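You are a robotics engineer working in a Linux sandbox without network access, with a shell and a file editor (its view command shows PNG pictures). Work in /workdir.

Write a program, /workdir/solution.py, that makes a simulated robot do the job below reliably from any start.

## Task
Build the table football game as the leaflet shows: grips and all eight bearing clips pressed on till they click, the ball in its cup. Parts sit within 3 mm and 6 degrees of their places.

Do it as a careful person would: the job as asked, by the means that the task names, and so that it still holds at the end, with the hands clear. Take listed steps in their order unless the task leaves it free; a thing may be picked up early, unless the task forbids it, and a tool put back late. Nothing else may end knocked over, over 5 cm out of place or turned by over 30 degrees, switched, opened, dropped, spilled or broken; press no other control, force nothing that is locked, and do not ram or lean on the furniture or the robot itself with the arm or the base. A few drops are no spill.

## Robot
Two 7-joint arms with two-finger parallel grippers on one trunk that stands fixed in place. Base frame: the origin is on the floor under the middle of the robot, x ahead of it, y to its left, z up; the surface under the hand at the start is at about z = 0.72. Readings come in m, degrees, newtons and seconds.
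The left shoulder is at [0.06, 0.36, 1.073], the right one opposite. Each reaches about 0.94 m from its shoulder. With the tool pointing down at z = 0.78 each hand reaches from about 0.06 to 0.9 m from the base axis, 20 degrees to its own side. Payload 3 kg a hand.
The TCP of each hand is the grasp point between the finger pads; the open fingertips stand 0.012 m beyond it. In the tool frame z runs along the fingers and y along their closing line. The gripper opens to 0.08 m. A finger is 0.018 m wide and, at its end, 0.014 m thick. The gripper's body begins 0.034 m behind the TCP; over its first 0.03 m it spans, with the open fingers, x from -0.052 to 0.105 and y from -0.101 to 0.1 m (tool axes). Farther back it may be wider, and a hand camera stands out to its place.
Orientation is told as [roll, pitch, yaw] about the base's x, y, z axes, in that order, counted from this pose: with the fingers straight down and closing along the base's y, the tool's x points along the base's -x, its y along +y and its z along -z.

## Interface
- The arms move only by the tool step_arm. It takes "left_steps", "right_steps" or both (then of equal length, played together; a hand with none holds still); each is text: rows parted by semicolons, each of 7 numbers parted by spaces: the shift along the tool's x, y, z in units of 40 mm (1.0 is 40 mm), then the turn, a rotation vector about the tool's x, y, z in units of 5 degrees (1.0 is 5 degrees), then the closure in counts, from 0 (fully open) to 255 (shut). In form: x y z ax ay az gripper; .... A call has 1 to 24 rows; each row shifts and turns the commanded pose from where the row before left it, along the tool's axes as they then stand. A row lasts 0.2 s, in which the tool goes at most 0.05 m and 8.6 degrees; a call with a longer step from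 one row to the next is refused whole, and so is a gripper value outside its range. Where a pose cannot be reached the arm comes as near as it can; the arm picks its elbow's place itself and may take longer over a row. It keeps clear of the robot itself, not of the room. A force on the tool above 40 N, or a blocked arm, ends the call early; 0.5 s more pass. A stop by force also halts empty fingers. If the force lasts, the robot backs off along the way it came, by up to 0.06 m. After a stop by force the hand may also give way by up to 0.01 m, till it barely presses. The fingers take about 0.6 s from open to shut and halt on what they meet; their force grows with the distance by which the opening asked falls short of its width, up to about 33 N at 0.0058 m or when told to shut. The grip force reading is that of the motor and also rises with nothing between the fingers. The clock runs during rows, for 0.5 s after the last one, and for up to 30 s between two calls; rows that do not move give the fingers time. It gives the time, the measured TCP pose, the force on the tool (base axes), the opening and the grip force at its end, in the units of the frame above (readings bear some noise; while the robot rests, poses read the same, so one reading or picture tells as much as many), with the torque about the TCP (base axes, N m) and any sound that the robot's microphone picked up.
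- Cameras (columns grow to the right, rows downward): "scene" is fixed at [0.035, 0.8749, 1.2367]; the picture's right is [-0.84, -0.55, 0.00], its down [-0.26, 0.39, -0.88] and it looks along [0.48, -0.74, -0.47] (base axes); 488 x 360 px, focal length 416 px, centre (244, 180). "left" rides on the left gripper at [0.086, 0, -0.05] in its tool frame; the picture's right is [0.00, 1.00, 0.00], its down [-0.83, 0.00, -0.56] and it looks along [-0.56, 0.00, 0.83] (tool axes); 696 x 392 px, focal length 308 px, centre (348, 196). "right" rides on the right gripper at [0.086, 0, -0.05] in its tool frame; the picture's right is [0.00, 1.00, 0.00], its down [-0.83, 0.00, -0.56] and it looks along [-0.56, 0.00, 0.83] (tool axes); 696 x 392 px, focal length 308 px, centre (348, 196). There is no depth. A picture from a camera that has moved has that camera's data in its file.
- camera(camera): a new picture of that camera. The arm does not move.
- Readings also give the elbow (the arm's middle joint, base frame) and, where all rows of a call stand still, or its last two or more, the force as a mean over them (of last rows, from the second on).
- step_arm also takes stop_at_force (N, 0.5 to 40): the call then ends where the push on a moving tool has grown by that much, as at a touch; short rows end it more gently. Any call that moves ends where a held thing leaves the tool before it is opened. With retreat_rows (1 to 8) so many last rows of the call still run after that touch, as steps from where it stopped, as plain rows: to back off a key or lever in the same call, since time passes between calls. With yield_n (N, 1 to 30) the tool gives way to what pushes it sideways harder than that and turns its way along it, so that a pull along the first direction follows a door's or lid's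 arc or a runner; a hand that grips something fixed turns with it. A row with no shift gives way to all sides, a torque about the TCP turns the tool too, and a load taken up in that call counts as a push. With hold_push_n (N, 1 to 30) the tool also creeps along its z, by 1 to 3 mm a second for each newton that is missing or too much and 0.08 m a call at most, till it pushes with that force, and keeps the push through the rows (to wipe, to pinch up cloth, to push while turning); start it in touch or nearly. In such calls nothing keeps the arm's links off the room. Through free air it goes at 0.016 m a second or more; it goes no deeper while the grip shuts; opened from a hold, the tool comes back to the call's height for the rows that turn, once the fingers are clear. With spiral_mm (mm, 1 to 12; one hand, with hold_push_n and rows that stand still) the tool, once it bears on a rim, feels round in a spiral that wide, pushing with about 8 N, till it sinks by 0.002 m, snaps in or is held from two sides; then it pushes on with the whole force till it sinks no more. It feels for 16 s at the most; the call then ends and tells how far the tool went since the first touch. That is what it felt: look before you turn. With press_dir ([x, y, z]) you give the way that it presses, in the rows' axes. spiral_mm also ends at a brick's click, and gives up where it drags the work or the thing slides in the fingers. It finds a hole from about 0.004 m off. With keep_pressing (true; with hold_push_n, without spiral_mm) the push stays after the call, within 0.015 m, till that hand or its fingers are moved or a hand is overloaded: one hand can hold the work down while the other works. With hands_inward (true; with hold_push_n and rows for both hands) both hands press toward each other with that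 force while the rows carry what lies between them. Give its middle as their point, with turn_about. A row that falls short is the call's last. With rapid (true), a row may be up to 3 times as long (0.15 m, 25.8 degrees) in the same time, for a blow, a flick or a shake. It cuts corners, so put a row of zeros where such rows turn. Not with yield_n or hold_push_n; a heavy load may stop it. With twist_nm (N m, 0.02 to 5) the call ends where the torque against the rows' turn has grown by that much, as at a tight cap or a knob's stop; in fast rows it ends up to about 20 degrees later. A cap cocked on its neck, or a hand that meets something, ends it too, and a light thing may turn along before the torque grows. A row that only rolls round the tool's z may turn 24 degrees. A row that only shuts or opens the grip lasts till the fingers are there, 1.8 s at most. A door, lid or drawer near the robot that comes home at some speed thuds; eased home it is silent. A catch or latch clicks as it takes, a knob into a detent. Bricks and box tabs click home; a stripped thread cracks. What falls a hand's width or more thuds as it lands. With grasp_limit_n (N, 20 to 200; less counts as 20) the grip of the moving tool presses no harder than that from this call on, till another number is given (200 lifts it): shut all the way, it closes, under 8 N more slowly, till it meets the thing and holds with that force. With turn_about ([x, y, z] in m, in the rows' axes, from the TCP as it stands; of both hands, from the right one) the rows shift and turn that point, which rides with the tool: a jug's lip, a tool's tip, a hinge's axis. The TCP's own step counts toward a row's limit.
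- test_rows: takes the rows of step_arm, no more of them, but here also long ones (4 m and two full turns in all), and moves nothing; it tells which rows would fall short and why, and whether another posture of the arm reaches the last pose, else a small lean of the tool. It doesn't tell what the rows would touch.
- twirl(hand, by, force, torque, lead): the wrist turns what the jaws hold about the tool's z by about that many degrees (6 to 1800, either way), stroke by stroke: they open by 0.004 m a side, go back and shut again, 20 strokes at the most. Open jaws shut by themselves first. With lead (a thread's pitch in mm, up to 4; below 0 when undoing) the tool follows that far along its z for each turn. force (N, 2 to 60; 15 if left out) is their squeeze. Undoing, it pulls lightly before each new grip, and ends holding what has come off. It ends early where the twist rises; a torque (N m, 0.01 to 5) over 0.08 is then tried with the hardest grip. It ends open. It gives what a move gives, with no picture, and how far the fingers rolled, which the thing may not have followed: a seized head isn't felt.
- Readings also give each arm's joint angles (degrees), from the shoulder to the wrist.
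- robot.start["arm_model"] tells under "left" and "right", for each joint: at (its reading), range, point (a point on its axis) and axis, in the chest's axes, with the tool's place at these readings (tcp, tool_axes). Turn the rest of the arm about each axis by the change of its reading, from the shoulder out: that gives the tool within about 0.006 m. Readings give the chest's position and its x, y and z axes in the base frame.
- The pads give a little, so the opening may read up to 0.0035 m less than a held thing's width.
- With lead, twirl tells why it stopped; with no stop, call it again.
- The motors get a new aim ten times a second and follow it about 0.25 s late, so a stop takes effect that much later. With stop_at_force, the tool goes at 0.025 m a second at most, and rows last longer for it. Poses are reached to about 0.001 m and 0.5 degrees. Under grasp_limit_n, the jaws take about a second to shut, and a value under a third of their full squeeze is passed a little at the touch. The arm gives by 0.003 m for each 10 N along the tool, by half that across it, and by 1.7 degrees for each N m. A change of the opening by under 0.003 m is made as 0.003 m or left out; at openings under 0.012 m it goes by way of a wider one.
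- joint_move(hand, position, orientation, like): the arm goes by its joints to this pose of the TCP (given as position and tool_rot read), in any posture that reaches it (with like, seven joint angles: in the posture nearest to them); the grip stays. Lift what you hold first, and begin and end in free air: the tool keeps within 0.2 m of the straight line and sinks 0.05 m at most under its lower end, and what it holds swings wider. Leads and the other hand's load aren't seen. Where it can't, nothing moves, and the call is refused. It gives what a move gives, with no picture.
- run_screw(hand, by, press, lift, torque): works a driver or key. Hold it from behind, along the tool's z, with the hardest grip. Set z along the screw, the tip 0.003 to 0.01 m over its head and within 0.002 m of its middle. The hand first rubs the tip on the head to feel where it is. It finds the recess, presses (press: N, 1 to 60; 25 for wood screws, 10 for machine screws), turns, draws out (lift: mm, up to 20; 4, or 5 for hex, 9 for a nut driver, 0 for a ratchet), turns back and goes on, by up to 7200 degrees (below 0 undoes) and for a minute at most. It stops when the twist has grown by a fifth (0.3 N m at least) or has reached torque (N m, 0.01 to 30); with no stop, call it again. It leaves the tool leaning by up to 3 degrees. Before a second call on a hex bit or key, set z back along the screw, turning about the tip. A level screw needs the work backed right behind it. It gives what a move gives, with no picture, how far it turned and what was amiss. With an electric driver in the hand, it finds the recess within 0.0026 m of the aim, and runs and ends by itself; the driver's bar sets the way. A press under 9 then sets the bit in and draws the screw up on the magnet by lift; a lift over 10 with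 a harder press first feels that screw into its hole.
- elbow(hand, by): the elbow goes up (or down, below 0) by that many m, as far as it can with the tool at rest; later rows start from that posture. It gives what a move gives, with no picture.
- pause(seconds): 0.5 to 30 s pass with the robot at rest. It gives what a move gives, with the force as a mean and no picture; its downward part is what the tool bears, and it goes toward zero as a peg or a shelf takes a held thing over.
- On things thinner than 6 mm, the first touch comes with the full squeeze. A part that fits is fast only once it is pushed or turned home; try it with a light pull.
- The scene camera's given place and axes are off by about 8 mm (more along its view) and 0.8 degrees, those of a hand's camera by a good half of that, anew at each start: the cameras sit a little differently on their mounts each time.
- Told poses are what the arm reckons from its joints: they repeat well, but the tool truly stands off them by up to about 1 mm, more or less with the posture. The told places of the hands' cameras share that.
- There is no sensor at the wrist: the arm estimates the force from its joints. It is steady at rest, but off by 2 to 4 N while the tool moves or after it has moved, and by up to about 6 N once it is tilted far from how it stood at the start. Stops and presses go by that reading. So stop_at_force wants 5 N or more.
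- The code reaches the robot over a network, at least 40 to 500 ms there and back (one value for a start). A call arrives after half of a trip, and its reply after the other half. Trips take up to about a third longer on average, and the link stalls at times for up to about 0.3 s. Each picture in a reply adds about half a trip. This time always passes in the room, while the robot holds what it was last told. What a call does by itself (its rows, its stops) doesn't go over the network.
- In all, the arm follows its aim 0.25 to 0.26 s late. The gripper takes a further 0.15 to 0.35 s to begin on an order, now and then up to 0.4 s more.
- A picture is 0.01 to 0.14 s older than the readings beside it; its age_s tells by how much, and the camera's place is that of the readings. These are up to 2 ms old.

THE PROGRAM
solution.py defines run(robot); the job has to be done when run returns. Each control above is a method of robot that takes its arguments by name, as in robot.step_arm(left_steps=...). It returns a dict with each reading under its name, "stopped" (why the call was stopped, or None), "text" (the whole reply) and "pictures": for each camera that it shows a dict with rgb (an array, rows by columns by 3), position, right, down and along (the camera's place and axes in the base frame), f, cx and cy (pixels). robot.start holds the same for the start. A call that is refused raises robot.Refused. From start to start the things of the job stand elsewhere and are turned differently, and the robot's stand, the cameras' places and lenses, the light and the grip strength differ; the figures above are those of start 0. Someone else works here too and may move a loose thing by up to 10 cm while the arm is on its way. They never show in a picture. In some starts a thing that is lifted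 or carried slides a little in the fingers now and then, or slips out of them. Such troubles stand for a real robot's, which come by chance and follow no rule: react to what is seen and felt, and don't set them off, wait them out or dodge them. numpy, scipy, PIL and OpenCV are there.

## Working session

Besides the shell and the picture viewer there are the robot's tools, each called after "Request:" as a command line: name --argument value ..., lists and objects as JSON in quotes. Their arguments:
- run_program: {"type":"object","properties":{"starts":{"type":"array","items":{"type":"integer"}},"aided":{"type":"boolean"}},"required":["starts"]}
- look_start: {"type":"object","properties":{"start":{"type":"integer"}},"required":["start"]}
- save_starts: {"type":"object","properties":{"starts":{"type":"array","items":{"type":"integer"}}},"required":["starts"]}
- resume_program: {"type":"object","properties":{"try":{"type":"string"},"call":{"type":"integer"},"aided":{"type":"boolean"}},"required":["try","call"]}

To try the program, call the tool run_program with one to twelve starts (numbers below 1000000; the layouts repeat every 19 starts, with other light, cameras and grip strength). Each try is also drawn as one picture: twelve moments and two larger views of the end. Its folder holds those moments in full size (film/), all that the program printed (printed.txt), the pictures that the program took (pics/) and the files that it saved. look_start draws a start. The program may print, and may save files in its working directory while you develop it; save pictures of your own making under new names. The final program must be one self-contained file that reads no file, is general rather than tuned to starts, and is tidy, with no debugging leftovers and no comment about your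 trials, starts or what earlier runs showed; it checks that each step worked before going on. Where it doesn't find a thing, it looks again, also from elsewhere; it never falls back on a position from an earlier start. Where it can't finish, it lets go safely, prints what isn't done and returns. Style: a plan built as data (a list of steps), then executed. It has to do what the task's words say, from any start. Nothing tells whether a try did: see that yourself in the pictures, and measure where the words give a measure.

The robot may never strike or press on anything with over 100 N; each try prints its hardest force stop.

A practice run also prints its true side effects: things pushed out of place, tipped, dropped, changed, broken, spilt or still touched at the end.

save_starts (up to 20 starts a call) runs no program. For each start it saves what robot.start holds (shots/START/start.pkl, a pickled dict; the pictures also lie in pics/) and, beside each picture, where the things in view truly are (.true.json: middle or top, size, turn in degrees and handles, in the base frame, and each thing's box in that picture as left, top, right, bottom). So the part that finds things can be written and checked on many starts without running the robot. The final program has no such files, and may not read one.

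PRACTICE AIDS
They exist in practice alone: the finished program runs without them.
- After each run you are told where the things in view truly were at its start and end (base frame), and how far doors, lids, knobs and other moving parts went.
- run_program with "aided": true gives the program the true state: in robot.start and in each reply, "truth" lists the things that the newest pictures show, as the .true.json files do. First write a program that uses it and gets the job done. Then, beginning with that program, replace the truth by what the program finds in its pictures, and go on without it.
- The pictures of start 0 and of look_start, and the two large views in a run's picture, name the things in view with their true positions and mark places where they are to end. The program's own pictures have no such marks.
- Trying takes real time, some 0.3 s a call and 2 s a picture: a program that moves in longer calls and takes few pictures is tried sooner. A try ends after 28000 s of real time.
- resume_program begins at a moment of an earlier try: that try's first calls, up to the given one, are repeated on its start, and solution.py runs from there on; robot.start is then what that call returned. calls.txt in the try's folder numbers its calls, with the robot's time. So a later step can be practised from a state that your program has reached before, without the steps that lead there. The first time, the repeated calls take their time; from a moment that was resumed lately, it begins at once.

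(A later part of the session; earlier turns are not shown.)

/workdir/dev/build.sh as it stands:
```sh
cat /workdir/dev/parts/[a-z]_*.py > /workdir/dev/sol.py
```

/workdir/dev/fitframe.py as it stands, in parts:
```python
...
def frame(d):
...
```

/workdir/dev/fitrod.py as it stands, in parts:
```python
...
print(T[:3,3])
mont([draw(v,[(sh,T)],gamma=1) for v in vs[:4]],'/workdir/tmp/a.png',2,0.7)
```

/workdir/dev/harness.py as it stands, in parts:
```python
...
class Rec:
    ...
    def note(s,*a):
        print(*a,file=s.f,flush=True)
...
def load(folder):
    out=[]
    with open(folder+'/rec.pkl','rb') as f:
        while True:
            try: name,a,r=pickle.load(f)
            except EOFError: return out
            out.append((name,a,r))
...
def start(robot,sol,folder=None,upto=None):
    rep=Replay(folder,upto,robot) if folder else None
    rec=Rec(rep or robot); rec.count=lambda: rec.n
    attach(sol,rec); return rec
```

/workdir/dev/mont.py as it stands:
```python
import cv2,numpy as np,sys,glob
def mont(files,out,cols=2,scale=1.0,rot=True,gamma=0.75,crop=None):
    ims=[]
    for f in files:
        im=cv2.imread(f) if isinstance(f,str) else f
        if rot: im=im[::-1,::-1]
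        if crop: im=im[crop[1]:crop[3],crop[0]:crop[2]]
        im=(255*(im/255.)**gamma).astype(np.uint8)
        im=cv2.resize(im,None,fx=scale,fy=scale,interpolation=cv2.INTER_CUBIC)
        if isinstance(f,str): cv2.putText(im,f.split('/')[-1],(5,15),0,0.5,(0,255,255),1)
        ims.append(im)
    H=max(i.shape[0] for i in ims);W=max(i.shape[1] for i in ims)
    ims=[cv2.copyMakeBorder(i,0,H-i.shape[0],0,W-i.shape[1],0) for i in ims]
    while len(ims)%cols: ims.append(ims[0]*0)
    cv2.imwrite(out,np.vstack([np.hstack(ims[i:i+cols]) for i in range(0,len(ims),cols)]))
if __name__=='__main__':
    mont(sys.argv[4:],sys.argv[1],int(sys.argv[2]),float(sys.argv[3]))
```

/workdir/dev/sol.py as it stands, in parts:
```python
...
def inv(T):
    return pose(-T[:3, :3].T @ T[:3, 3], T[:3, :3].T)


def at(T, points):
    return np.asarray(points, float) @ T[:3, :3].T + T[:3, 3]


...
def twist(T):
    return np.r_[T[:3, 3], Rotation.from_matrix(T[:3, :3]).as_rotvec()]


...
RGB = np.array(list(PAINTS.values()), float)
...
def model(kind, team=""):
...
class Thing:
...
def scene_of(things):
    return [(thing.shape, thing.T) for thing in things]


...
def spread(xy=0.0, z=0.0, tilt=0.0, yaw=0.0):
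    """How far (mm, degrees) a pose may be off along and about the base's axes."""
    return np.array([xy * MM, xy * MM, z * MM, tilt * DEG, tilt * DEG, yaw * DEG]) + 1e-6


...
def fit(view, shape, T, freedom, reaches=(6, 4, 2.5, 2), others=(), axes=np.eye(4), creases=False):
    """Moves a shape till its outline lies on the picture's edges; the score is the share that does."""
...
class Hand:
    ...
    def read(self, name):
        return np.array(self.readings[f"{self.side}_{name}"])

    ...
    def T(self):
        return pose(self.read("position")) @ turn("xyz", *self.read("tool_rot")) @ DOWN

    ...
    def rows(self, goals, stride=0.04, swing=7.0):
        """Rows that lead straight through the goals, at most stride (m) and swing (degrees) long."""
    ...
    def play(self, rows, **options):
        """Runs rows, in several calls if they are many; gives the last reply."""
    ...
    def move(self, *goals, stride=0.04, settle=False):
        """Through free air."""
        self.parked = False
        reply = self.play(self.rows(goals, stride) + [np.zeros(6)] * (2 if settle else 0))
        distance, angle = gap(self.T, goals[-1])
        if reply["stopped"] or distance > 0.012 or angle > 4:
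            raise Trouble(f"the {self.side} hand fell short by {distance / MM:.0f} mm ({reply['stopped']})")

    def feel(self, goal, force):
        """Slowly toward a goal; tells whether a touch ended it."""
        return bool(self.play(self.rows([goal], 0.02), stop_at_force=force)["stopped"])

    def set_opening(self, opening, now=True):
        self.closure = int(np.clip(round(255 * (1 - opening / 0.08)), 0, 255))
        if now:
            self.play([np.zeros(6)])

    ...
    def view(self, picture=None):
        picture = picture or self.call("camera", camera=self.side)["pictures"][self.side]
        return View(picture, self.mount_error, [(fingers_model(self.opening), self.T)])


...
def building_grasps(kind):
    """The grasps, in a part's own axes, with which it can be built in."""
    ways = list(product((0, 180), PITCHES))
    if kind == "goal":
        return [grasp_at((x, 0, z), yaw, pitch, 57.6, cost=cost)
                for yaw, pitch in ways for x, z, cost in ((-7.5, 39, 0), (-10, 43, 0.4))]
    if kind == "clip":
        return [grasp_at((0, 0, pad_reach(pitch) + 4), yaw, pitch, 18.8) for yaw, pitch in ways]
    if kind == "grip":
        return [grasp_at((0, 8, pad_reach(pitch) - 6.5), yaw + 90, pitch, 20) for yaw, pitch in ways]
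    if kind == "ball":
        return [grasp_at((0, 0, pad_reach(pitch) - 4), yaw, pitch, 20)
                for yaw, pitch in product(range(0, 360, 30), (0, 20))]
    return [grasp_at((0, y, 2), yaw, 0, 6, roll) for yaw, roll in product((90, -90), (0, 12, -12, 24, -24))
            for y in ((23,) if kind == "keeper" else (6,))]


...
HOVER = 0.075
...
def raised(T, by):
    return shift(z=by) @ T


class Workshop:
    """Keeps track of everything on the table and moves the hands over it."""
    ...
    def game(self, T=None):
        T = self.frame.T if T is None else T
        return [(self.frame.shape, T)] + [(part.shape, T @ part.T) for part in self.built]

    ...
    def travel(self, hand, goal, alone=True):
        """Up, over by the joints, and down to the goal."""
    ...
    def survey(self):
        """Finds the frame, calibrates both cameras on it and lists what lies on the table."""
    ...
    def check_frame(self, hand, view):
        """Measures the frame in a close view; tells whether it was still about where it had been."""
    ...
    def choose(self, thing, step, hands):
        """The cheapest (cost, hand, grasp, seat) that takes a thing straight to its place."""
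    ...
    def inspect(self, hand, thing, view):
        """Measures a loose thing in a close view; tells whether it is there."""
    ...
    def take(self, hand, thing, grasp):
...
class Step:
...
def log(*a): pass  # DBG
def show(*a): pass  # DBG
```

```bash
cd /workdir/dev/parts && cat d_find.py; cat ../off.py; cat /workdir/runs/011_start0/trace.txt | cut -c1-260
```

```text
# ---------------------------------------------------------------- finding things

THRESH = 0.45
FLAT = spread(xy=8, yaw=20)

# Per paint: the kinds that a blob of it may be, the blob's area in mm^2, and the maps that the scan uses.
BLOBS = [("wood", ["rack"], 3000, 40000),
         ("red", ["goal", "grip"], 400, 9000), ("blue", ["goal", "grip"], 400, 9000),
         ("black", ["clip", "ring"], 150, 3500), ("white", ["ball"], 100, 900)]
RESTS = {"grip": [shift(z=10 * MM)], "ball": [shift(z=10 * MM)]}
YAWS = {"frame": range(0, 360, 6), "rack": range(0, 180, 6), "ring": [0], "ball": [0]}
TWO_WAYS = {"goal", "grip", *MEN}


def blobs(view, colour, least, most, bridge=5):
    """Middle pixel and radius (m) of the patches of a colour map."""
    mask = cv2.morphologyEx((colour > 0.5).astype(np.uint8), cv2.MORPH_OPEN, np.ones((3, 3)))
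    count, _, stats, middles = cv2.connectedComponentsWithStats(cv2.morphologyEx(mask, cv2.MORPH_CLOSE, np.ones((bridge, bridge))))
    for middle, area in zip(middles[1:], stats[1:, cv2.CC_STAT_AREA]):
        depth = view.project(view.on_level(middle, TABLE + 0.015)[0])[1]
        area *= (depth / view.f / MM) ** 2
        if depth < 0.65 and least < area < most:
            yield middle, np.sqrt(area / np.pi) * MM


def best_guesses(view, maps, pixel, radius, kind, team):
    """The three poses of one kind of thing that cover a blob best, if any does."""
    shape, guesses = model(kind, team), []
    for rest, yaw in product(RESTS.get(kind, [np.eye(4)]), YAWS.get(kind, range(0, 180, 15))):
        T = shift(z=TABLE) @ turn("z", yaw) @ rest
        middle = at(T, shape.middle)
        guesses.append(pose(view.on_level(pixel, middle[2])[0] - middle) @ T)
    ranked = scan(view, maps, shape, guesses, 0.8 * radius)
    ranked = scan(view, maps, shape, [T for _, T in ranked[:4]], 0.2 * radius)
    return [T for score, T in ranked[:3] if score > 0.25]


def find_frame(view, fitted=()):
    """The frame's pose in a picture, or None; fitted holds what is built in, in the frame's axes."""
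    free = ~view.covered(view.hand)
    maps = {name: view.colours[name] * free for name in ("green", "red", "blue")}
    results = [fit(view, model("frame"), T, spread(10, 6, 0.6, 8), (16, 12, 8, 5, 3, 2),
                   [(thing.shape, T @ thing.T) for thing in fitted])
               for pixel, radius in blobs(view, maps["green"], 3000, 60000, 15)
               for T in best_guesses(view, maps, pixel, 0.11, "frame", "")[:2]]
    best = max(results, key=lambda result: result.score, default=None)
    if best and best.score > 0.45 and best.count > 200:
        return shift(*best.T[:2, 3], TABLE) @ turn("z", heading(best.T))
    return None


def identify(view, maps, pixel, radius, kind, team, others):
    """The best pose of one kind of thing at a blob."""
    tries = best_guesses(view, maps, pixel, radius, kind, team)
    if kind in TWO_WAYS:
        tries += [T @ turn("z", 180) for T in tries[:1]]
    reaches = (12, 8, 5, 3, 2) if radius > 0.04 else (5, 3, 2)
    results = [fit(view, model(kind, team), T, FLAT, reaches, others) for T in tries]
    return max((Thing(kind, team, result.T, result.score * min(1, result.count / 12)) for result in results),
               key=lambda thing: thing.score, default=Thing(kind, team, np.eye(4)))


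def rods_in(rack, views, others):
    """The rods that lie in a rack."""
    for x in (-30 * MM, 30 * MM):
        place = rack.T @ shift(x, 0, 55.1 * MM)
        view = max(views, key=lambda view: len(view.outline(model("striker", "red"), place, others).points))
        fits = {name: fit(view, model(*name), place, spread(xy=4, z=1, yaw=1), (8, 5, 3, 2), others) for name in SLOTS}
        name = max(fits, key=lambda name: fits[name].score)
        rod = Thing(*name, fits[name].T)
        if confirm(rod, views, others) > 0.5:
            yield rod


def right_way(view, thing, T, others):
    """Above 0 where a view speaks for the pose T rather than for the thing turned end for end."""
    if thing.kind == "grip":
        return bore_evidence(view, T, others)
    return likeness(view, thing.shape, T, others) - likeness(view, thing.shape, T @ turn("z", 180), others)


def confirm(thing, views, others):
    """Refines a thing's pose, turns it the right way round and scores it, by the views that show it best."""
    views = [view for view in views if view.inside(view.project(thing.middle)[0], 10)]
    results = [fit(view, thing.shape, thing.T, spread(xy=2, yaw=4), (4, 3, 2), others) for view in views]
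    if thing.kind in TWO_WAYS:
        thing.lead = sum(right_way(view, thing, result.T, others) for view, result in zip(views, results) if result.score > 0.45)
        if thing.lead < 0:
            results = [fit(view, thing.shape, result.T @ turn("z", 180), spread(xy=2, yaw=4), (4, 3, 2), others)
                       for view, result in zip(views, results)]
    results.sort(key=lambda result: -result.score * result.count ** 0.5)
    results = [result for result in results if result.count > 15][:4]
    if results:
        thing.T, thing.score = results[0].T, np.mean([result.score for result in results])
    return thing.score


def find_things(views, known, wanted, witnesses=()):
    """New things of the wanted kinds; known is the scene so far, witnesses are further views."""
    found = []
    for (paint, kinds, least, most), view in product(BLOBS, views):
        kinds = [kind for kind in kinds if kind in wanted]
        if not kinds:
            continue
        others = known + scene_of(found)
        free = 1 - cv2.dilate(view.covered(others + view.hand).astype(np.float32), np.ones((5, 5)))
        maps = {paint: view.colours[paint] * free}
        team = paint if paint in ("red", "blue") else ""
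        for pixel, radius in blobs(view, maps[paint], least, most):
            options = [identify(view, maps, pixel, radius, kind, team, others) for kind in kinds]
            options = [thing for thing in options if thing.score > 0.3 and not overlaps(thing, found)]
            for thing in options:
                confirm(thing, [*views, *witnesses], others)
            best = max(options, key=lambda thing: thing.score, default=None)
            if best and best.score > THRESH:
                found.append(best)
                if best.kind == "rack":
                    found += rods_in(best, [*views, *witnesses], others + scene_of([best]))
    return found


def overlaps(thing, things):
    radius = np.ptp(thing.shape.points, axis=0)[:2].min()
    return any(np.linalg.norm(thing.middle - other.middle) < 0.8 * radius for other in things)


def calibrate(views, T):
    """How a camera sits on its mount, the frame's pose, and the worst misfit, from views of the frame."""
    x, slack = np.zeros(10), np.diag(spread(xy=0.25, z=0.25, tilt=0.04, yaw=0.04) ** 2)
    prior = np.r_[spread(5, 5, 0.5, 0.5), spread(20, 0.4, 0, 5)[[0, 1, 2, 5]]]

    def frame_pose(x):
        return pose(x[6:9]) @ T @ turn("z", x[9] / DEG)

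    def misfits(x):
        for view, result in zip(views, results):
            expected = view.T @ inv(view.told @ nudge(x[:6])) @ frame_pose(x)
            miss = np.r_[expected[:3, 3] - result.T[:3, 3], twist(expected @ inv(result.T))[3:]]
            yield np.linalg.solve(np.linalg.cholesky(np.linalg.inv(result.information + np.eye(6)) + slack), miss)

    for reaches in ((20, 14, 10, 7, 5, 3), (5, 3, 2, 2)):
        for view in views:
            view.T = view.told @ nudge(x[:6])
        results = [fit(view, model("frame"), frame_pose(x), spread(6, 6, 0.6, 1), reaches) for view in views]
        x = least_squares(lambda x: np.concatenate([*misfits(x), x / prior]), x, loss="soft_l1", x_scale=prior).x
    worst = max(np.abs(miss).max() + 10 * (result.score < 0.45) for miss, result in zip(misfits(x), results))
    return nudge(x[:6]), frame_pose(x), worst


def find_leaflet(views, known):
    """The pose at which the leaflet's printed grid lies best on the dark lines of the pictures."""
    cell, reach = 0.004, 64
    xs, ys = np.meshgrid(np.arange(0.55, 1.4, cell), np.arange(-0.5, 0.5, cell), indexing="ij")
    rows = {8: 41, 30: 4, 52: 4, 75: 4, 97: 41, 119: 4, 141: 4, 164: 4, 186: 41}
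    votes = dict.fromkeys(rows, 0)
    for view in views:
        light = np.log(cv2.GaussianBlur(view.image.mean(2), (0, 0), 0.7) + 8)
        lines = ramp(cv2.morphologyEx(light, cv2.MORPH_BLACKHAT, np.ones((5, 5))), 0.03, 0.1)
        lines = (cv2.GaussianBlur(lines, (0, 0), 1.2) - cv2.GaussianBlur(lines, (0, 0), 5)) * ~view.covered(known + view.hand)
        for up in rows:
            pixels = view.project(np.stack([xs, ys, 0 * xs + TABLE + 0.866 * up * MM], -1))[0].astype(np.float32)
            votes[up] += cv2.remap(lines, pixels[..., 0], pixels[..., 1], cv2.INTER_LINEAR)
    best = (-np.inf, None)
    for yaw in np.arange(-12, 12.5, 1):
        total = 0
        for up, count in rows.items():
            for across in np.linspace(-203, 203, count):
                i, j = np.round(at(turn("z", yaw), [0.5 * up * MM, across * MM, 0])[:2] / cell).astype(int) + [16, reach]
                total = total + votes[up][i:i + len(xs) - reach - 16, j:j + len(xs[0]) - 2 * reach] * (1 if count > 4 else 2)
        i, j = np.unravel_index(total.argmax(), total.shape)
        if total[i, j] > best[0]:
            best = total[i, j], shift(xs[i + 16, 0], ys[0, j + reach], TABLE) @ turn("z", yaw)
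    return Thing("leaflet", "", best[1], best[0])


import sys,pickle,glob,time; sys.path.insert(0,'/workdir/dev')
from sol import *
from mont import mont
np.set_printoptions(precision=3,suppress=True,linewidth=200)
def survey(s): return pickle.load(open(glob.glob(f'/workdir/runs/00[89]_start{s}/log.pkl')[0],'rb'))
def tcp(r,side): return pose(r[side+'_position'])@turn('xyz',*r[side+'_tool_rot'])@DOWN
def view_of(e,fix=np.eye(4)):
    side,r,p,t=e
    return View(p,fix,[(fingers_model(r[side+'_grip_width']),tcp(r,side))])
def draw(view, things, scale=2, creases=True, gamma=0.8):
    im = (255 * (view.image[:, :, ::-1] / 255.) ** gamma).astype(np.uint8)
    im = cv2.resize(im, None, fx=scale, fy=scale, interpolation=cv2.INTER_CUBIC)
    for k, (shape, T) in enumerate(things):
        o = view.outline(shape, T, things[:k] + things[k + 1:], spacing=2.5, creases=creases)
        for uv, p, ln in zip(o.pixels, o.paints, o.is_line):
            cv2.circle(im, tuple(int(v) for v in ((uv + 0.5) * scale - 0.5) * 16), 10, (0, 255, 255) if p[0] != p[1] or ln else (255, 0, 255), -1, cv2.LINE_AA, 4)
    return im
def showmaps(v):
    im=np.full(v.image.shape,110.)
    for n,c in dict(red=(0,0,255),blue=(255,60,0),green=(0,200,0),wood=(60,170,220),black=(0,0,0),white=(255,255,255)).items():
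        im+=v.colours[n][...,None]*(np.array(c)-110.)
    im[v.covered(v.hand)]*=0.6
    return np.clip(im,0,255).astype(np.uint8)
1 joint_move  t2.9 r p[399.5, -520.0, 1039.9] r[0.1, -0.2, 0.2] F[1.8, 0.1, 0.2] w79.9 
2 step_arm  t4.1 r p[400.7, -520.0, 1039.6] r[-0.3, 0.3, -0.3] F[1.5, -0.4, -0.6] w79.9 
3 joint_move  t6.8 l p[443.8, -10.1, 890.6] r[0.0, -2.1, 40.0] F[-1.8, -1.2, 0.0] w79.9 
4 step_arm  t8.0 l p[444.1, -9.7, 890.6] r[0.0, -2.0, 39.9] F[-2.0, -1.3, -0.2] w79.9 
5 camera left
6 joint_move  t10.7 l p[519.7, 36.7, 972.8] r[-0.1, 29.1, 0.0] F[-0.8, 0.5, 0.8] w79.9 
7 step_arm  t11.9 l p[518.4, 36.1, 973.7] r[0.0, 29.0, 0.0] F[-1.2, 0.2, 0.9] w79.9 
8 camera left
9 joint_move  t14.5 l p[495.3, 74.2, 901.1] r[0.2, 9.2, -84.9] F[-1.7, 0.5, 0.4] w79.9 
10 step_arm  t15.7 l p[495.4, 74.3, 901.1] r[-0.2, 9.0, -84.9] F[-1.8, 0.2, 0.3] w79.9 
11 camera left
12 joint_move  t17.8 l p[493.8, 34.5, 934.7] r[0.0, 24.0, -160.1] F[-1.7, -1.6, -1.2] w79.9 
13 step_arm  t18.9 l p[493.8, 34.8, 934.4] r[0.0, 24.0, -159.8] F[-1.7, -1.6, -1.2] w79.9 
14 camera left
   # calibrated left 4 [4.49, -1.4, 1.25, -1.86, -0.82, -1.87] [0.4985, 0.0414, 0.72] -0.8331 1.699
15 joint_move  t23.2 l p[455.9, 359.7, 1043.6] r[-0.2, 26.2, 0.0] F[-2.2, 0.4, -0.9] w79.9 
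16 step_arm  t24.4 l p[455.9, 359.9, 1042.5] r[0.1, 25.8, 0.0] F[-2.4, 0.3, -0.4] w79.9 
17 camera left
18 joint_move  t26.1 l p[627.3, 360.0, 1030.0] r[0.0, 10.1, -0.2] F[-2.1, 0.0, -0.7] w79.9 
19 step_arm  t27.2 l p[627.3, 360.1, 1030.2] r[0.0, 10.0, 0.3] F[-1.9, -0.4, -0.6] w79.9 
20 camera left
21 joint_move  t29.5 l p[399.9, 519.9, 1039.6] r[-0.1, -0.1, 0.0] F[-2.1, -0.3, -0.3] w79.9 
22 step_arm  t30.7 l p[400.0, 520.1, 1040.2] r[-0.1, 0.0, 0.0] F[-1.8, -0.3, -0.8] w79.9 
23 joint_move  t34.2 r p[443.4, 87.6, 890.5] r[0.0, -1.8, -40.2] F[-0.3, -0.7, 0.2] w79.9 
24 step_arm  t35.4 r p[443.8, 87.1, 890.8] r[0.0, -2.0, -39.9] F[0.4, -0.2, -0.3] w79.9 
25 camera right
26 joint_move  t37.9 r p[518.9, 40.9, 973.1] r[0.0, 29.1, 0.1] F[0.4, -0.4, -0.3] w79.9 
27 step_arm  t39.1 r p[518.8, 41.4, 973.1] r[0.0, 29.1, 0.0] F[0.4, -0.8, -0.3] w79.9 
28 camera right
29 joint_move  t41.8 r p[494.8, 3.1, 900.8] r[-0.2, 9.0, 85.0] F[1.3, 0.5, -0.2] w79.9 
30 step_arm  t43.0 r p[495.3, 4.8, 902.1] r[0.2, 9.3, 85.0] F[1.4, 0.1, -0.9] w79.9 
31 camera right
32 joint_move  t45.1 r p[493.7, 43.3, 934.6] r[0.1, 24.2, 160.3] F[0.0, -0.6, 0.2] w79.9 
33 step_arm  t46.3 r p[493.8, 43.2, 934.4] r[0.0, 24.1, 160.1] F[0.1, -0.7, 0.2] w79.9 
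34 camera right
   # calibrated right 4 [-3.49, -2.56, 6.08, 1.14, 4.31, 9.6] [0.4976, 0.0413, 0.7204] -1.1815 1.8597
35 joint_move  t50.7 r p[455.1, -360.2, 1043.5] r[0.0, 26.1, 0.0] F[2.1, -1.7, 0.0] w79.9 
36 step_arm  t51.9 r p[455.1, -359.9, 1042.8] r[0.0, 26.1, 0.1] F[1.9, -1.4, 0.0] w79.9 
37 camera right
38 joint_move  t53.5 r p[626.6, -360.0, 1030.3] r[0.1, 10.3, 0.2] F[-1.2, -1.6, -1.6] w79.9 
39 step_arm  t54.7 r p[626.3, -360.1, 1029.9] r[0.1, 10.1, 0.1] F[-1.3, -1.2, -1.6] w79.9 
40 camera right
   # survey rack:0.66@0.570,0.345 bstriker:0.80@0.540,0.345 bkeeper:0.78@0.600,0.345 rack:0.70@0.570,-0.324 rkeeper:0.77@0.539,-0.325 rstriker:0.82@0.599,-0.325 leaflet:105.78@0.706,0.072 rgoal:0.77@0.347,0.675 rgoal:0.46@0.497,0.777 rgrip:0.89@0.318,-0.267 rg
```

View /workdir/start0/pics/000_scene.png

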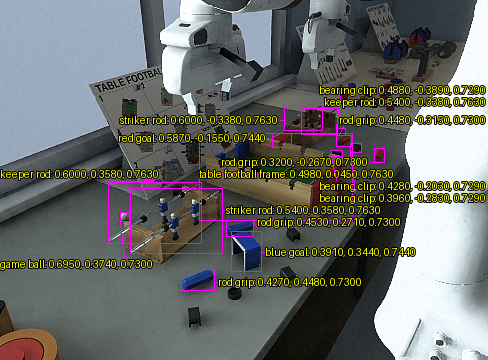

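```bash
cd /workdir && cat dev/t_find.py; cat dev/mont.py; tail -c 900 runs/011_start0/trace.txt; ls tmp | head -80; ls shots | head -30; ls runs/011_start0
```

```text
import sys; sys.path.insert(0,'/workdir/dev')
from off import *
from multiprocessing import Pool
cv2.setNumThreads(1)
CAL=pickle.load(open('/workdir/tmp/cal.pkl','rb'))
KEY={'table football frame':'frame','keeper rod':'keeper','striker rod':'striker','red goal':'goal','blue goal':'goal','game ball':'ball','rod grip':'grip','bearing clip':'clip'}
def one(s):
    L=survey(s); vs=[view_of(e,CAL[s,e[0]][0]) for e in L]; t0=time.time()
    d=pickle.load(open(f'/workdir/shots/{s}/start.pkl','rb'))
    v0=[view_of((side,d,d['pictures'][side],None),CAL[s,side][0]) for side in SIDES]
    known=[Thing('frame','',CAL[s,'left'][1])]
    known+=find_things(vs[:4],scene_of(known),{'rack'},vs[4:]+v0)
    lf=find_leaflet(vs+v0,scene_of(known)); known.append(lf)
    known+=find_things(vs[:4],scene_of(known),{'goal','grip','clip','ring','ball'},vs[4:]+v0)
    truth={(t['name'],tuple(t['centre'])):t for e in L for t in e[3]}
    rack=[k for k in known if k.kind=='rack']
    line=f'{s} {time.time()-t0:.0f}s clips{sum(k.kind=="clip" and k.score>0.65 and abs(k.T[1,3])<0.63 for k in known)}|'
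    used=set(); lows=[]
    for t in truth.values():
        if t['name'] not in KEY or 'frame' in t['name']: continue
        c=[k for k in known if k.kind==KEY[t['name']] and np.linalg.norm(k.middle-t['centre'])<0.006]
        if not c: line+=f" MISS {t['name']}{t['centre'][:2]}"; continue
        k=c[0]; used.add(k); e=1000*np.linalg.norm(k.middle-t['centre'])
        a=(heading(k.T)-t['yaw']+90+180)%360-180
        if k.kind=='clip' and abs((a+90)%180-90)>6: line+=f' clipyaw{a:.0f}'
        if k.kind=='goal' and abs(a)>6: line+=f' goalyaw{a:.0f}/{abs(k.lead):.0f}'
        if k.kind=='grip' and k.T[1,1]*k.T[1,3]<0: line+=f' gripdir{abs(k.lead):.0f}'
        if k.score<0.68 or e>4: line+=f' {k.kind}:{k.score:.2f}/{e:.1f}'
    line+=' | extra '+' '.join(f'{k.kind}:{k.score:.2f}'+(f'@{k.T[0,3]:.2f},{k.T[1,3]:.2f}' if k.score>0.55 and k.score<0.7 else '') for k in known if k not in used and k.kind not in('frame','leaflet','rack') and abs(k.T[1,3])<0.63 and (k.score<0.8 or k.kind not in ('clip','ring')))
    pickle.dump([(k.kind,k.team,k.T,k.score) for k in known],open(f'/workdir/tmp/world{s}.pkl','wb'))
    return line
if __name__=='__main__':
    with Pool(2) as p:
        for l in p.imap(one,[int(a) for a in sys.argv[1:]] or range(19)): print(l)
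import cv2,numpy as np,sys,glob
def mont(files,out,cols=2,scale=1.0,rot=True,gamma=0.75,crop=None):
    ims=[]
    for f in files:
        im=cv2.imread(f) if isinstance(f,str) else f
        if rot: im=im[::-1,::-1]
        if crop: im=im[crop[1]:crop[3],crop[0]:crop[2]]
        im=(255*(im/255.)**gamma).astype(np.uint8)
        im=cv2.resize(im,None,fx=scale,fy=scale,interpolation=cv2.INTER_CUBIC)
        if isinstance(f,str): cv2.putText(im,f.split('/')[-1],(5,15),0,0.5,(0,255,255),1)
        ims.append(im)
    H=max(i.shape[0] for i in ims);W=max(i.shape[1] for i in ims)
    ims=[cv2.copyMakeBorder(i,0,H-i.shape[0],0,W-i.shape[1],0) for i in ims]
    while len(ims)%cols: ims.append(ims[0]*0)
    cv2.imwrite(out,np.vstack([np.hstack(ims[i:i+cols]) for i in range(0,len(ims),cols)]))
if __name__=='__main__':
    mont(sys.argv[4:],sys.argv[1],int(sys.argv[2]),float(sys.argv[3]))
.4, 0.0] w79.9 
37 camera right
38 joint_move  t53.5 r p[626.6, -360.0, 1030.3] r[0.1, 10.3, 0.2] F[-1.2, -1.6, -1.6] w79.9 
39 step_arm  t54.7 r p[626.3, -360.1, 1029.9] r[0.1, 10.1, 0.1] F[-1.3, -1.2, -1.6] w79.9 
40 camera right
   # survey rack:0.66@0.570,0.345 bstriker:0.80@0.540,0.345 bkeeper:0.78@0.600,0.345 rack:0.70@0.570,-0.324 rkeeper:0.77@0.539,-0.325 rstriker:0.82@0.599,-0.325 leaflet:105.78@0.706,0.072 rgoal:0.77@0.347,0.675 rgoal:0.46@0.497,0.777 rgrip:0.89@0.318,-0.267 rgrip:0.93@0.449,-0.315 rgoal:0.85@0.587,-0.154 rgoal:0.57@0.626,-0.784 bgoal:0.91@0.391,0.345 bgrip:0.64@0.427,0.447 bgrip:0.95@0.453,0.271 clip:0.86@0.298,0.346 clip:0.88@0.347,0.229 ring:0.82@0.355,0.434 clip:0.93@0.376,0.518 clip:0.56@0.564,0.734 clip:0.86@0.673,0.221 clip:0.47@0.693,-0.091 clip:0.87@0.394,-0.284 clip:0.87@0.426,-0.203 clip:0.85@0.483,-0.131 clip:0.86@0.487,-0.389 ball:0.75@0.696,0.375
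a.png
a.py
b.png
c.png
cal.pkl
f1.py
ff.pkl
leaf.png
leaf0.png
leaf1.png
leaf2.png
scenes0.png
scenes1.png
top.py
world0.pkl
world1.pkl
world10.pkl
world11.pkl
world12.pkl
world13.pkl
world14.pkl
world15.pkl
world16.pkl
world17.pkl
world18.pkl
world2.pkl
world3.pkl
world4.pkl
world5.pkl
world6.pkl
world7.pkl
world8.pkl
world9.pkl
0
1
10
11
12
13
14
15
16
17
18
2
3
4
5
6
7
8
9
calls.txt
film
film.png
pics
printed.txt
rec.pkl
solution.py
trace.txt
```

```bash
cd /workdir && cat > dev/top.py <<'E'
import sys; sys.path.insert(0,'/workdir/dev')
from off import *
def world(s):
    W=[Thing(*w) for w in pickle.load(open(f'/workdir/tmp/world{s}.pkl','rb'))]
    return [t for t in W if t.kind in('frame','leaflet','rack','keeper','striker') or (t.score>0.6 and abs(t.T[1,3])<0.6)]
def top(scene,px=0.5,label='',extra=()):
    im=np.full((int(800*px),int(1300*px),3),128,np.uint8)
    solids=[(at(T,s.points),s.paint) for sh,T in scene for s in sh.solids]
    def P(p): return np.round(np.c_[(0.65-p[:,1]),(1.0-p[:,0])]*1000*px*16).astype(np.int32)
    for p,c in sorted(solids,key=lambda a:a[0][:,2].max()):
        cv2.fillConvexPoly(im,cv2.convexHull(P(p)),tuple(RGB[c][::-1].tolist()),cv2.LINE_AA,4)
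    for p in extra: cv2.polylines(im,[P(p)],True,(0,255,255),1,cv2.LINE_AA,4)
    cv2.putText(im,label,(5,20),0,0.7,(0,255,255),2)
    return im
if __name__=='__main__':
    ims=[top(scene_of(world(s)),0.4,str(s)) for s in range(19)]
    mont(ims[:12],'/workdir/tmp/a.png',3,1,False,1)
    mont(ims[12:],'/workdir/tmp/b.png',3,1,False,1)
E
python dev/top.py
```

```text
(no output)
```

View /workdir/tmp/a.png

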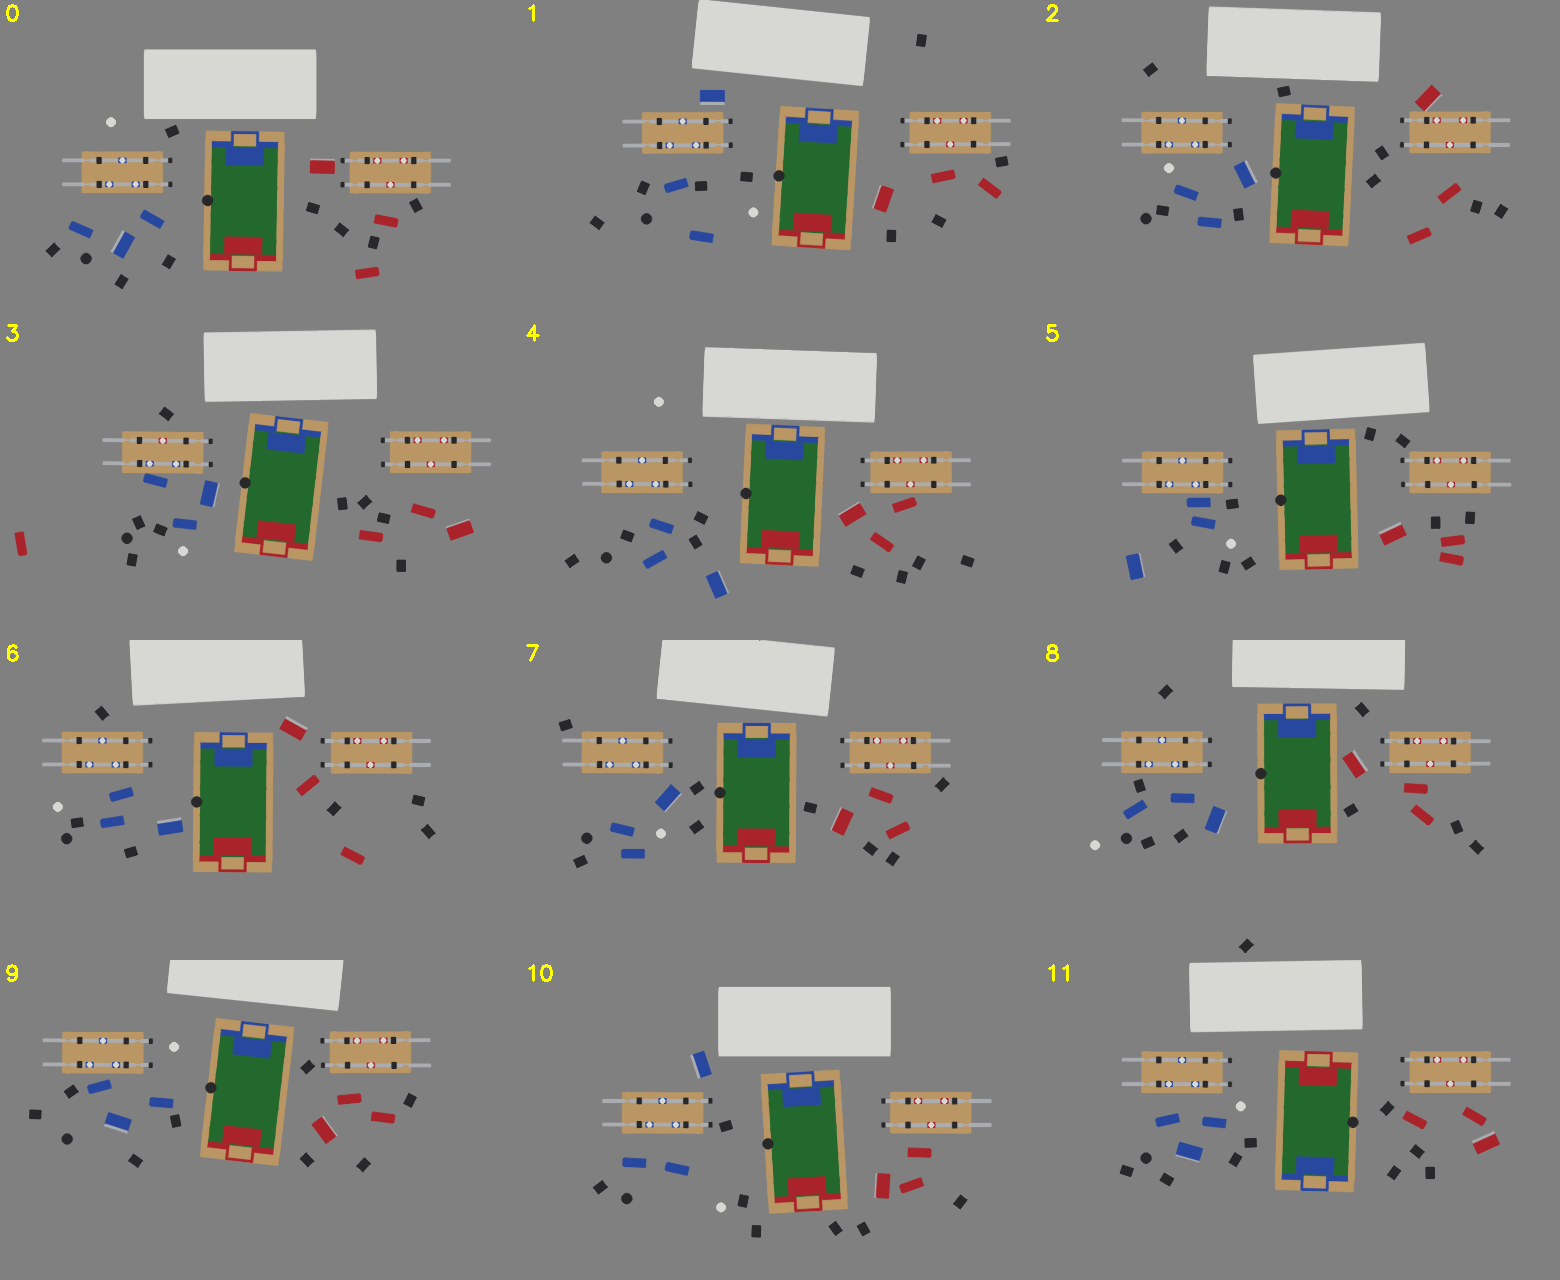

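View /workdir/tmp/b.png

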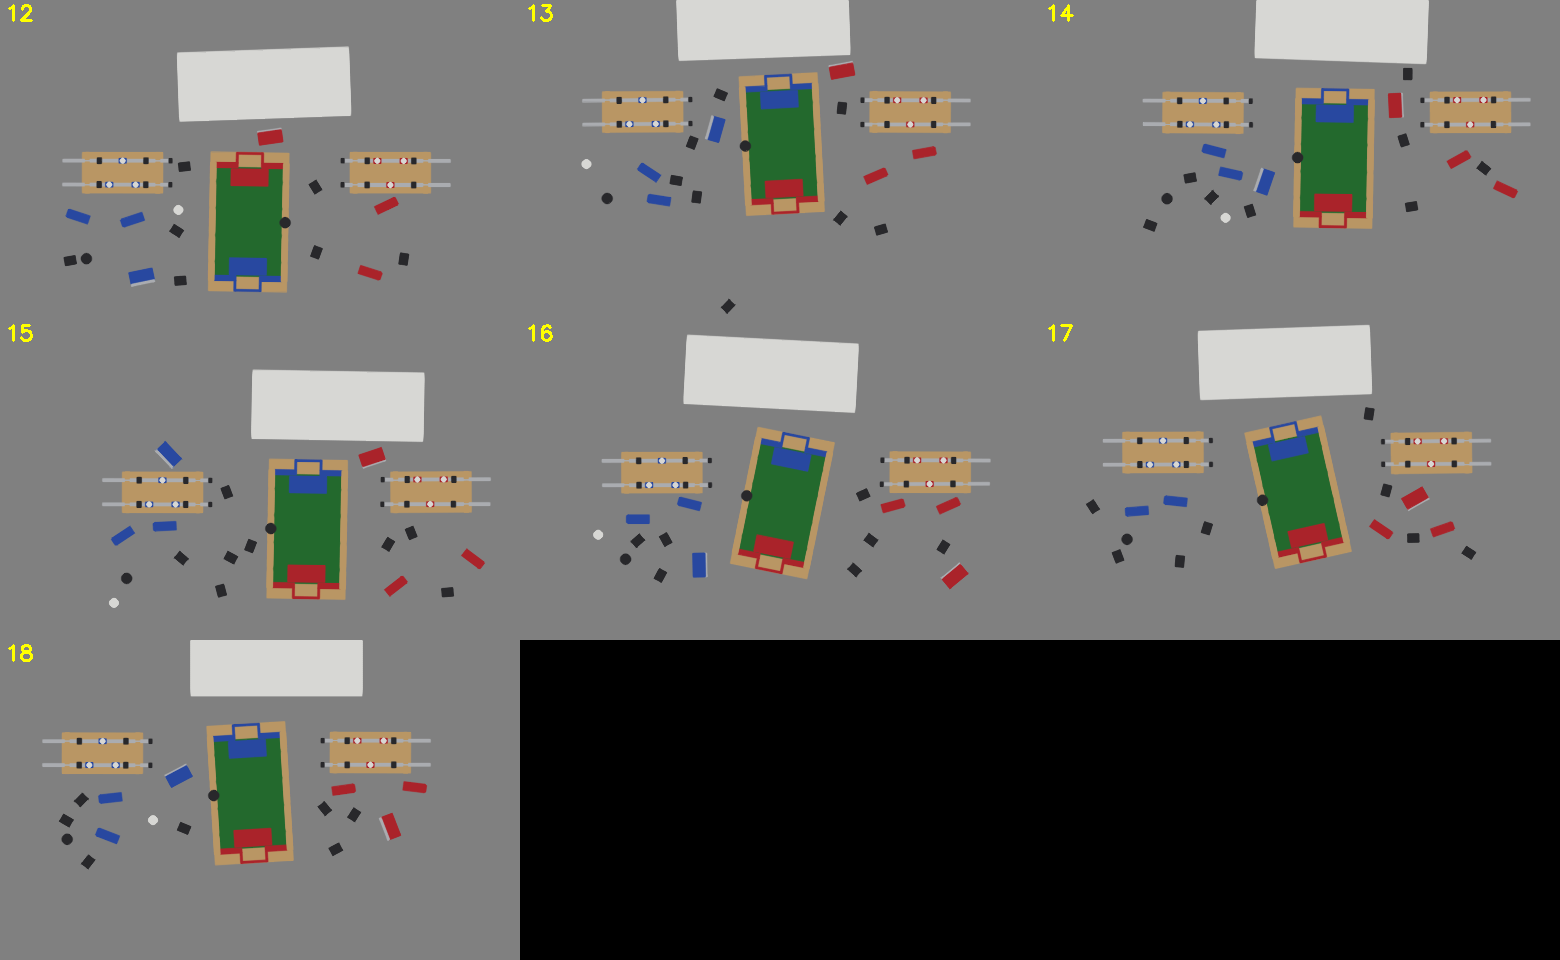

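```bash
cd /workdir && head -8 runs/011_start0/calls.txt | cut -c1-200; tail -3 runs/011_start0/calls.txt | cut -c1-200; cat runs/011_start0/printed.txt | tail; python - <<'E'
import sys; sys.path.insert(0,'dev')
import harness
L=harness.load('runs/011_start0')
print(L[0][2].keys()); print({k:v for k,v in L[4][2].items() if k!='pictures'}); print(L[4][2]['pictures'].keys()); print({k:v for k,v in L[5][2].items() if k!='pictures'})
E
```

```text
1 2.9 s joint_move
2 4.1 s step_arm
3 6.8 s joint_move
4 8.0 s step_arm
5 8.1 s camera
6 10.7 s joint_move
7 11.9 s step_arm
8 11.9 s camera
38 53.5 s joint_move
39 54.7 s step_arm
40 54.8 s camera
Traceback (most recent call last):
  File "solution.py", line 10, in run
    cost,hand,grasp,seat=shop.choose(thing,step,shop.hands); log('choose',cost,hand.side,grasp.T[:3,3])
                                                                               ^^^^^^^^^
AttributeError: 'NoneType' object has no attribute 'side'
dict_keys(['stopped', 'text', 't', 'left_position', 'left_tool_rot', 'left_contact_force', 'left_torque', 'left_grip_width', 'left_finger_force', 'left_joint angles', 'left_elbow', 'right_position', 'right_tool_rot', 'right_contact_force', 'right_torque', 'right_grip_width', 'right_finger_force', 'right_joint angles', 'right_elbow', 'chest position', 'chest axes', 'pictures', 'arm_model'])
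{'stopped': None, 'text': "t: 8.0\nleft_position: [0.4441, -0.0097, 0.8906]\nleft_tool_rot: [0.0, -2.0, 39.9]\nleft_contact_force: [-2.0, -1.3, -0.2]\nleft_mean force: [-2.02, -1.28, -0.15]\nleft_torque: [0.24, -0.04, 0.08]\nleft_grip_width: 0.0799\nleft_finger_force: 0.1\nleft_joint angles: [31.0, 13.8, 13.1, 130.9, -8.7, 35.8, 90.6]\nleft_elbow: [0.1821, 0.2648, 1.361]\nright_position: [0.4003, -0.5198, 1.0399]\nright_tool_rot: [-0.3, 0.3, -0.3]\nright_contact_force: [-0.4, 0.3, -0.1]\nright_mean force: [-0.43, 0.28, -0.15]\nright_torque: [-0.05, -0.07, 0.12]\nright_grip_width: 0.0799\nright_finger_force: 0.1\nright_joint angles: [-17.3, -28.5, -7.5, 151.7, -4.7, 56.8, -21.0]\nright_elbow: [-0.018, -0.3469, 1.3899]\nleft joints allow a turn about the tool's z of: [330.0, -30.0]\nchest position: [0.0, -0.0002, 1.0731]\nchest axes: [[1.0, 0.0, 0.0], [0.0, 1.0, 0.0], [0.0, 0.0, 1.0]]", 't': 8.0, 'left_position': [0.4441, -0.0097, 0.8906], 'left_tool_rot': [0.0, -2.0, 39.9], 'left_contact_force': [-2.0, -1.3, -0.2], 'left_mean force': [-2.02, -1.28, -0.15], 'left_torque': [0.24, -0.04, 0.08], 'left_grip_width': 0.0799, 'left_finger_force': 0.1, 'left_joint angles': [31.0, 13.8, 13.1, 130.9, -8.7, 35.8, 90.6], 'left_elbow': [0.1821, 0.2648, 1.361], 'right_position': [0.4003, -0.5198, 1.0399], 'right_tool_rot': [-0.3, 0.3, -0.3], 'right_contact_force': [-0.4, 0.3, -0.1], 'right_mean force': [-0.43, 0.28, -0.15], 'right_torque': [-0.05, -0.07, 0.12], 'right_grip_width': 0.0799, 'right_finger_force': 0.1, 'right_joint angles': [-17.3, -28.5, -7.5, 151.7, -4.7, 56.8, -21.0], 'right_elbow': [-0.018, -0.3469, 1.3899], "left joints allow a turn about the tool's z of": [330.0, -30.0], 'chest position': [0.0, -0.0002, 1.0731], 'chest axes': [[1.0, 0.0, 0.0], [0.0, 1.0, 0.0], [0.0, 0.0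, 1.0]]}
dict_keys([])
{'stopped': None, 'text': 'taken', 'taken': ''}
```

```bash
cd /workdir && cat >> dev/harness.py <<'E'

def save(shop,rec,extra=None):
    st=dict(shop={k:v for k,v in shop.__dict__.items() if k not in('hands','readings','robot')},
            readings={k:v for k,v in shop.readings.items() if k!='pictures'},
            hands=[{k:v for k,v in h.__dict__.items() if k not in('robot','readings','chain')} for h in shop.hands],extra=extra)
    pickle.dump(st,open(f'state_{rec.n}.pkl','wb')); rec.note('   @ state',rec.n,extra or '')
def restore(robot,sol,folder,n,cls=None):
    import glob
    folder=glob.glob(f'/workdir/runs/{folder}*')[0]
    st=pickle.load(open(f'{folder}/state_{n}.pkl','rb'))
    rec=start(robot,sol); rec.n=n; rec.start=dict(st['readings'],pictures={})
    shop=(cls or sol.Workshop)(rec); shop.__dict__.update(st['shop'])
    for h,d in zip(shop.hands,st['hands']): h.__dict__.update(d)
    return shop,rec,st['extra']
E
python - <<'E'
import re
p='/workdir/dev/parts/f_grasps.py'
s=open(p).read()
s=s.replace("for x, z, cost in ((-7.5, 39, 0), (-10, 43, 0.4))]","for x, z, cost in ((-7.5, 39, 0), (-8, 44, 0.3), (-8, 48, 0.7))]")
open(p,'w').write(s)
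E
sh dev/build.sh
cat > solution.py <<'E'
import sys; sys.path.insert(0,'/workdir/dev')
import sol,harness
from sol import *
def run(robot):
    robot=harness.start(robot,sol); log=sol.log
    shop=Workshop(robot); shop.survey(); harness.save(shop,robot)
    for step in (Step('goal','red'),Step('goal','blue')):
        thing=max((t for t in shop.things if (t.kind,t.team)==(step.kind,step.team)),key=lambda t:t.score)
        cost,hand,grasp,seat=shop.choose(thing,step,shop.hands); log('choose',cost,hand.side,grasp.T[:3,3])
        hand.set_opening(0.08,now=False)
        shop.travel(hand,raised(thing.T@grasp.T,HOVER))
        shop.inspect(hand,thing,hand.view())
        shop.take(hand,thing,grasp)
        hand.move(raised(hand.T,0.05),settle=True); v=hand.view(); sol.show(v,[(hand.held.shape,hand.T@hand.held.T)],'held')
        for k in range(2):
            shop.travel(hand,raised(shop.frame.T@seat@inv(hand.held.T),0.075))
            F=shop.check_frame(hand,hand.view())
            if F is not None: break
        hand.move(raised(F@seat@inv(hand.held.T),0.057),settle=True)
        F=shop.check_frame(hand,hand.view())
        goal=F@seat@inv(hand.held.T); log('goal',goal[:3,3]*1000)
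        hand.move(raised(goal,0.056),settle=True)
        harness.save(shop,robot,(hand.side,seat,F))
        hand.feel(raised(goal,0.012),6)
        hand.view()
        r=hand.play(hand.rows([raised(goal,-0.003)],0.003),stop_at_force=6); print(r['text'][:300])
        hand.view()
        hand.set_opening(0.07); hand.held=None
        hand.move(raised(goal,0.08),settle=True)
        v=hand.view(); r=fit(v,model('goal',step.team),F@seat,spread(2,2,2,2),others=shop.game()); log('placed',r.score,twist(inv(F@seat)@r.T)*1000)
        sol.show(v,[(model('goal',step.team),r.T)],'placed')
        shop.built.append(Thing(step.kind,step.team,seat))
        harness.save(shop,robot)
E
cat > dev/t_plan0.py <<'E'
import sys; sys.path.insert(0,'/workdir/dev')
from top import *
class R:
    Refused=Exception
    def __init__(s,n): s.start=pickle.load(open(f'/workdir/shots/{n}/start.pkl','rb'))
def shop_of(n):
    shop=Workshop(R(n)); W=world(n); shop.frame=W[0]; shop.things=W[1:]; return shop
if __name__=='__main__':
  for n in range(19):
    shop=shop_of(n); out=f'{n}:'
    for step in (Step('goal','red'),Step('goal','blue')):
        c=[t for t in shop.things if (t.kind,t.team)==(step.kind,step.team)]
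        if not c: out+=' none'; continue
        thing=max(c,key=lambda t:t.score); t0=time.time()
        cost,hand,grasp,seat=shop.choose(thing,step,shop.hands)
        out+=f' {cost:.1f} {hand and hand.side} {time.time()-t0:.1f}s'
    print(out)
E
python dev/t_plan0.py
```

```text
0: 2.4 right 0.2s 0.8 right 0.2s
1: 0.6 right 0.2s 0.6 left 0.1s
2: inf None 0.0s 1.9 left 0.1s
3: 1.1 right 0.2s 1.0 right 0.2s
4: 2.4 right 0.1s 0.7 right 0.2s
5: 2.4 right 0.1s 2.4 left 0.2s
6: 0.7 right 0.2s inf None 0.0s
7: 0.7 right 0.2s 0.6 left 0.2s
8: 2.7 right 0.1s 3.1 right 0.2s
9: 1.0 right 0.2s inf left 0.2s
10: 0.8 right 0.2s 0.9 left 0.1s
11: 0.6 right 0.2s 0.7 left 0.2s
12: 0.7 left 0.1s 0.8 right 0.2s
13: 2.3 right 0.1s 1.7 left 0.1s
14: 0.6 right 0.1s 1.0 right 0.2s
15: 3.0 right 0.1s 0.6 left 0.2s
16: 3.4 right 0.2s 1.6 right 0.2s
17: 0.6 right 0.2s none
18: 0.6 right 0.2s 2.3 left 0.1s
```

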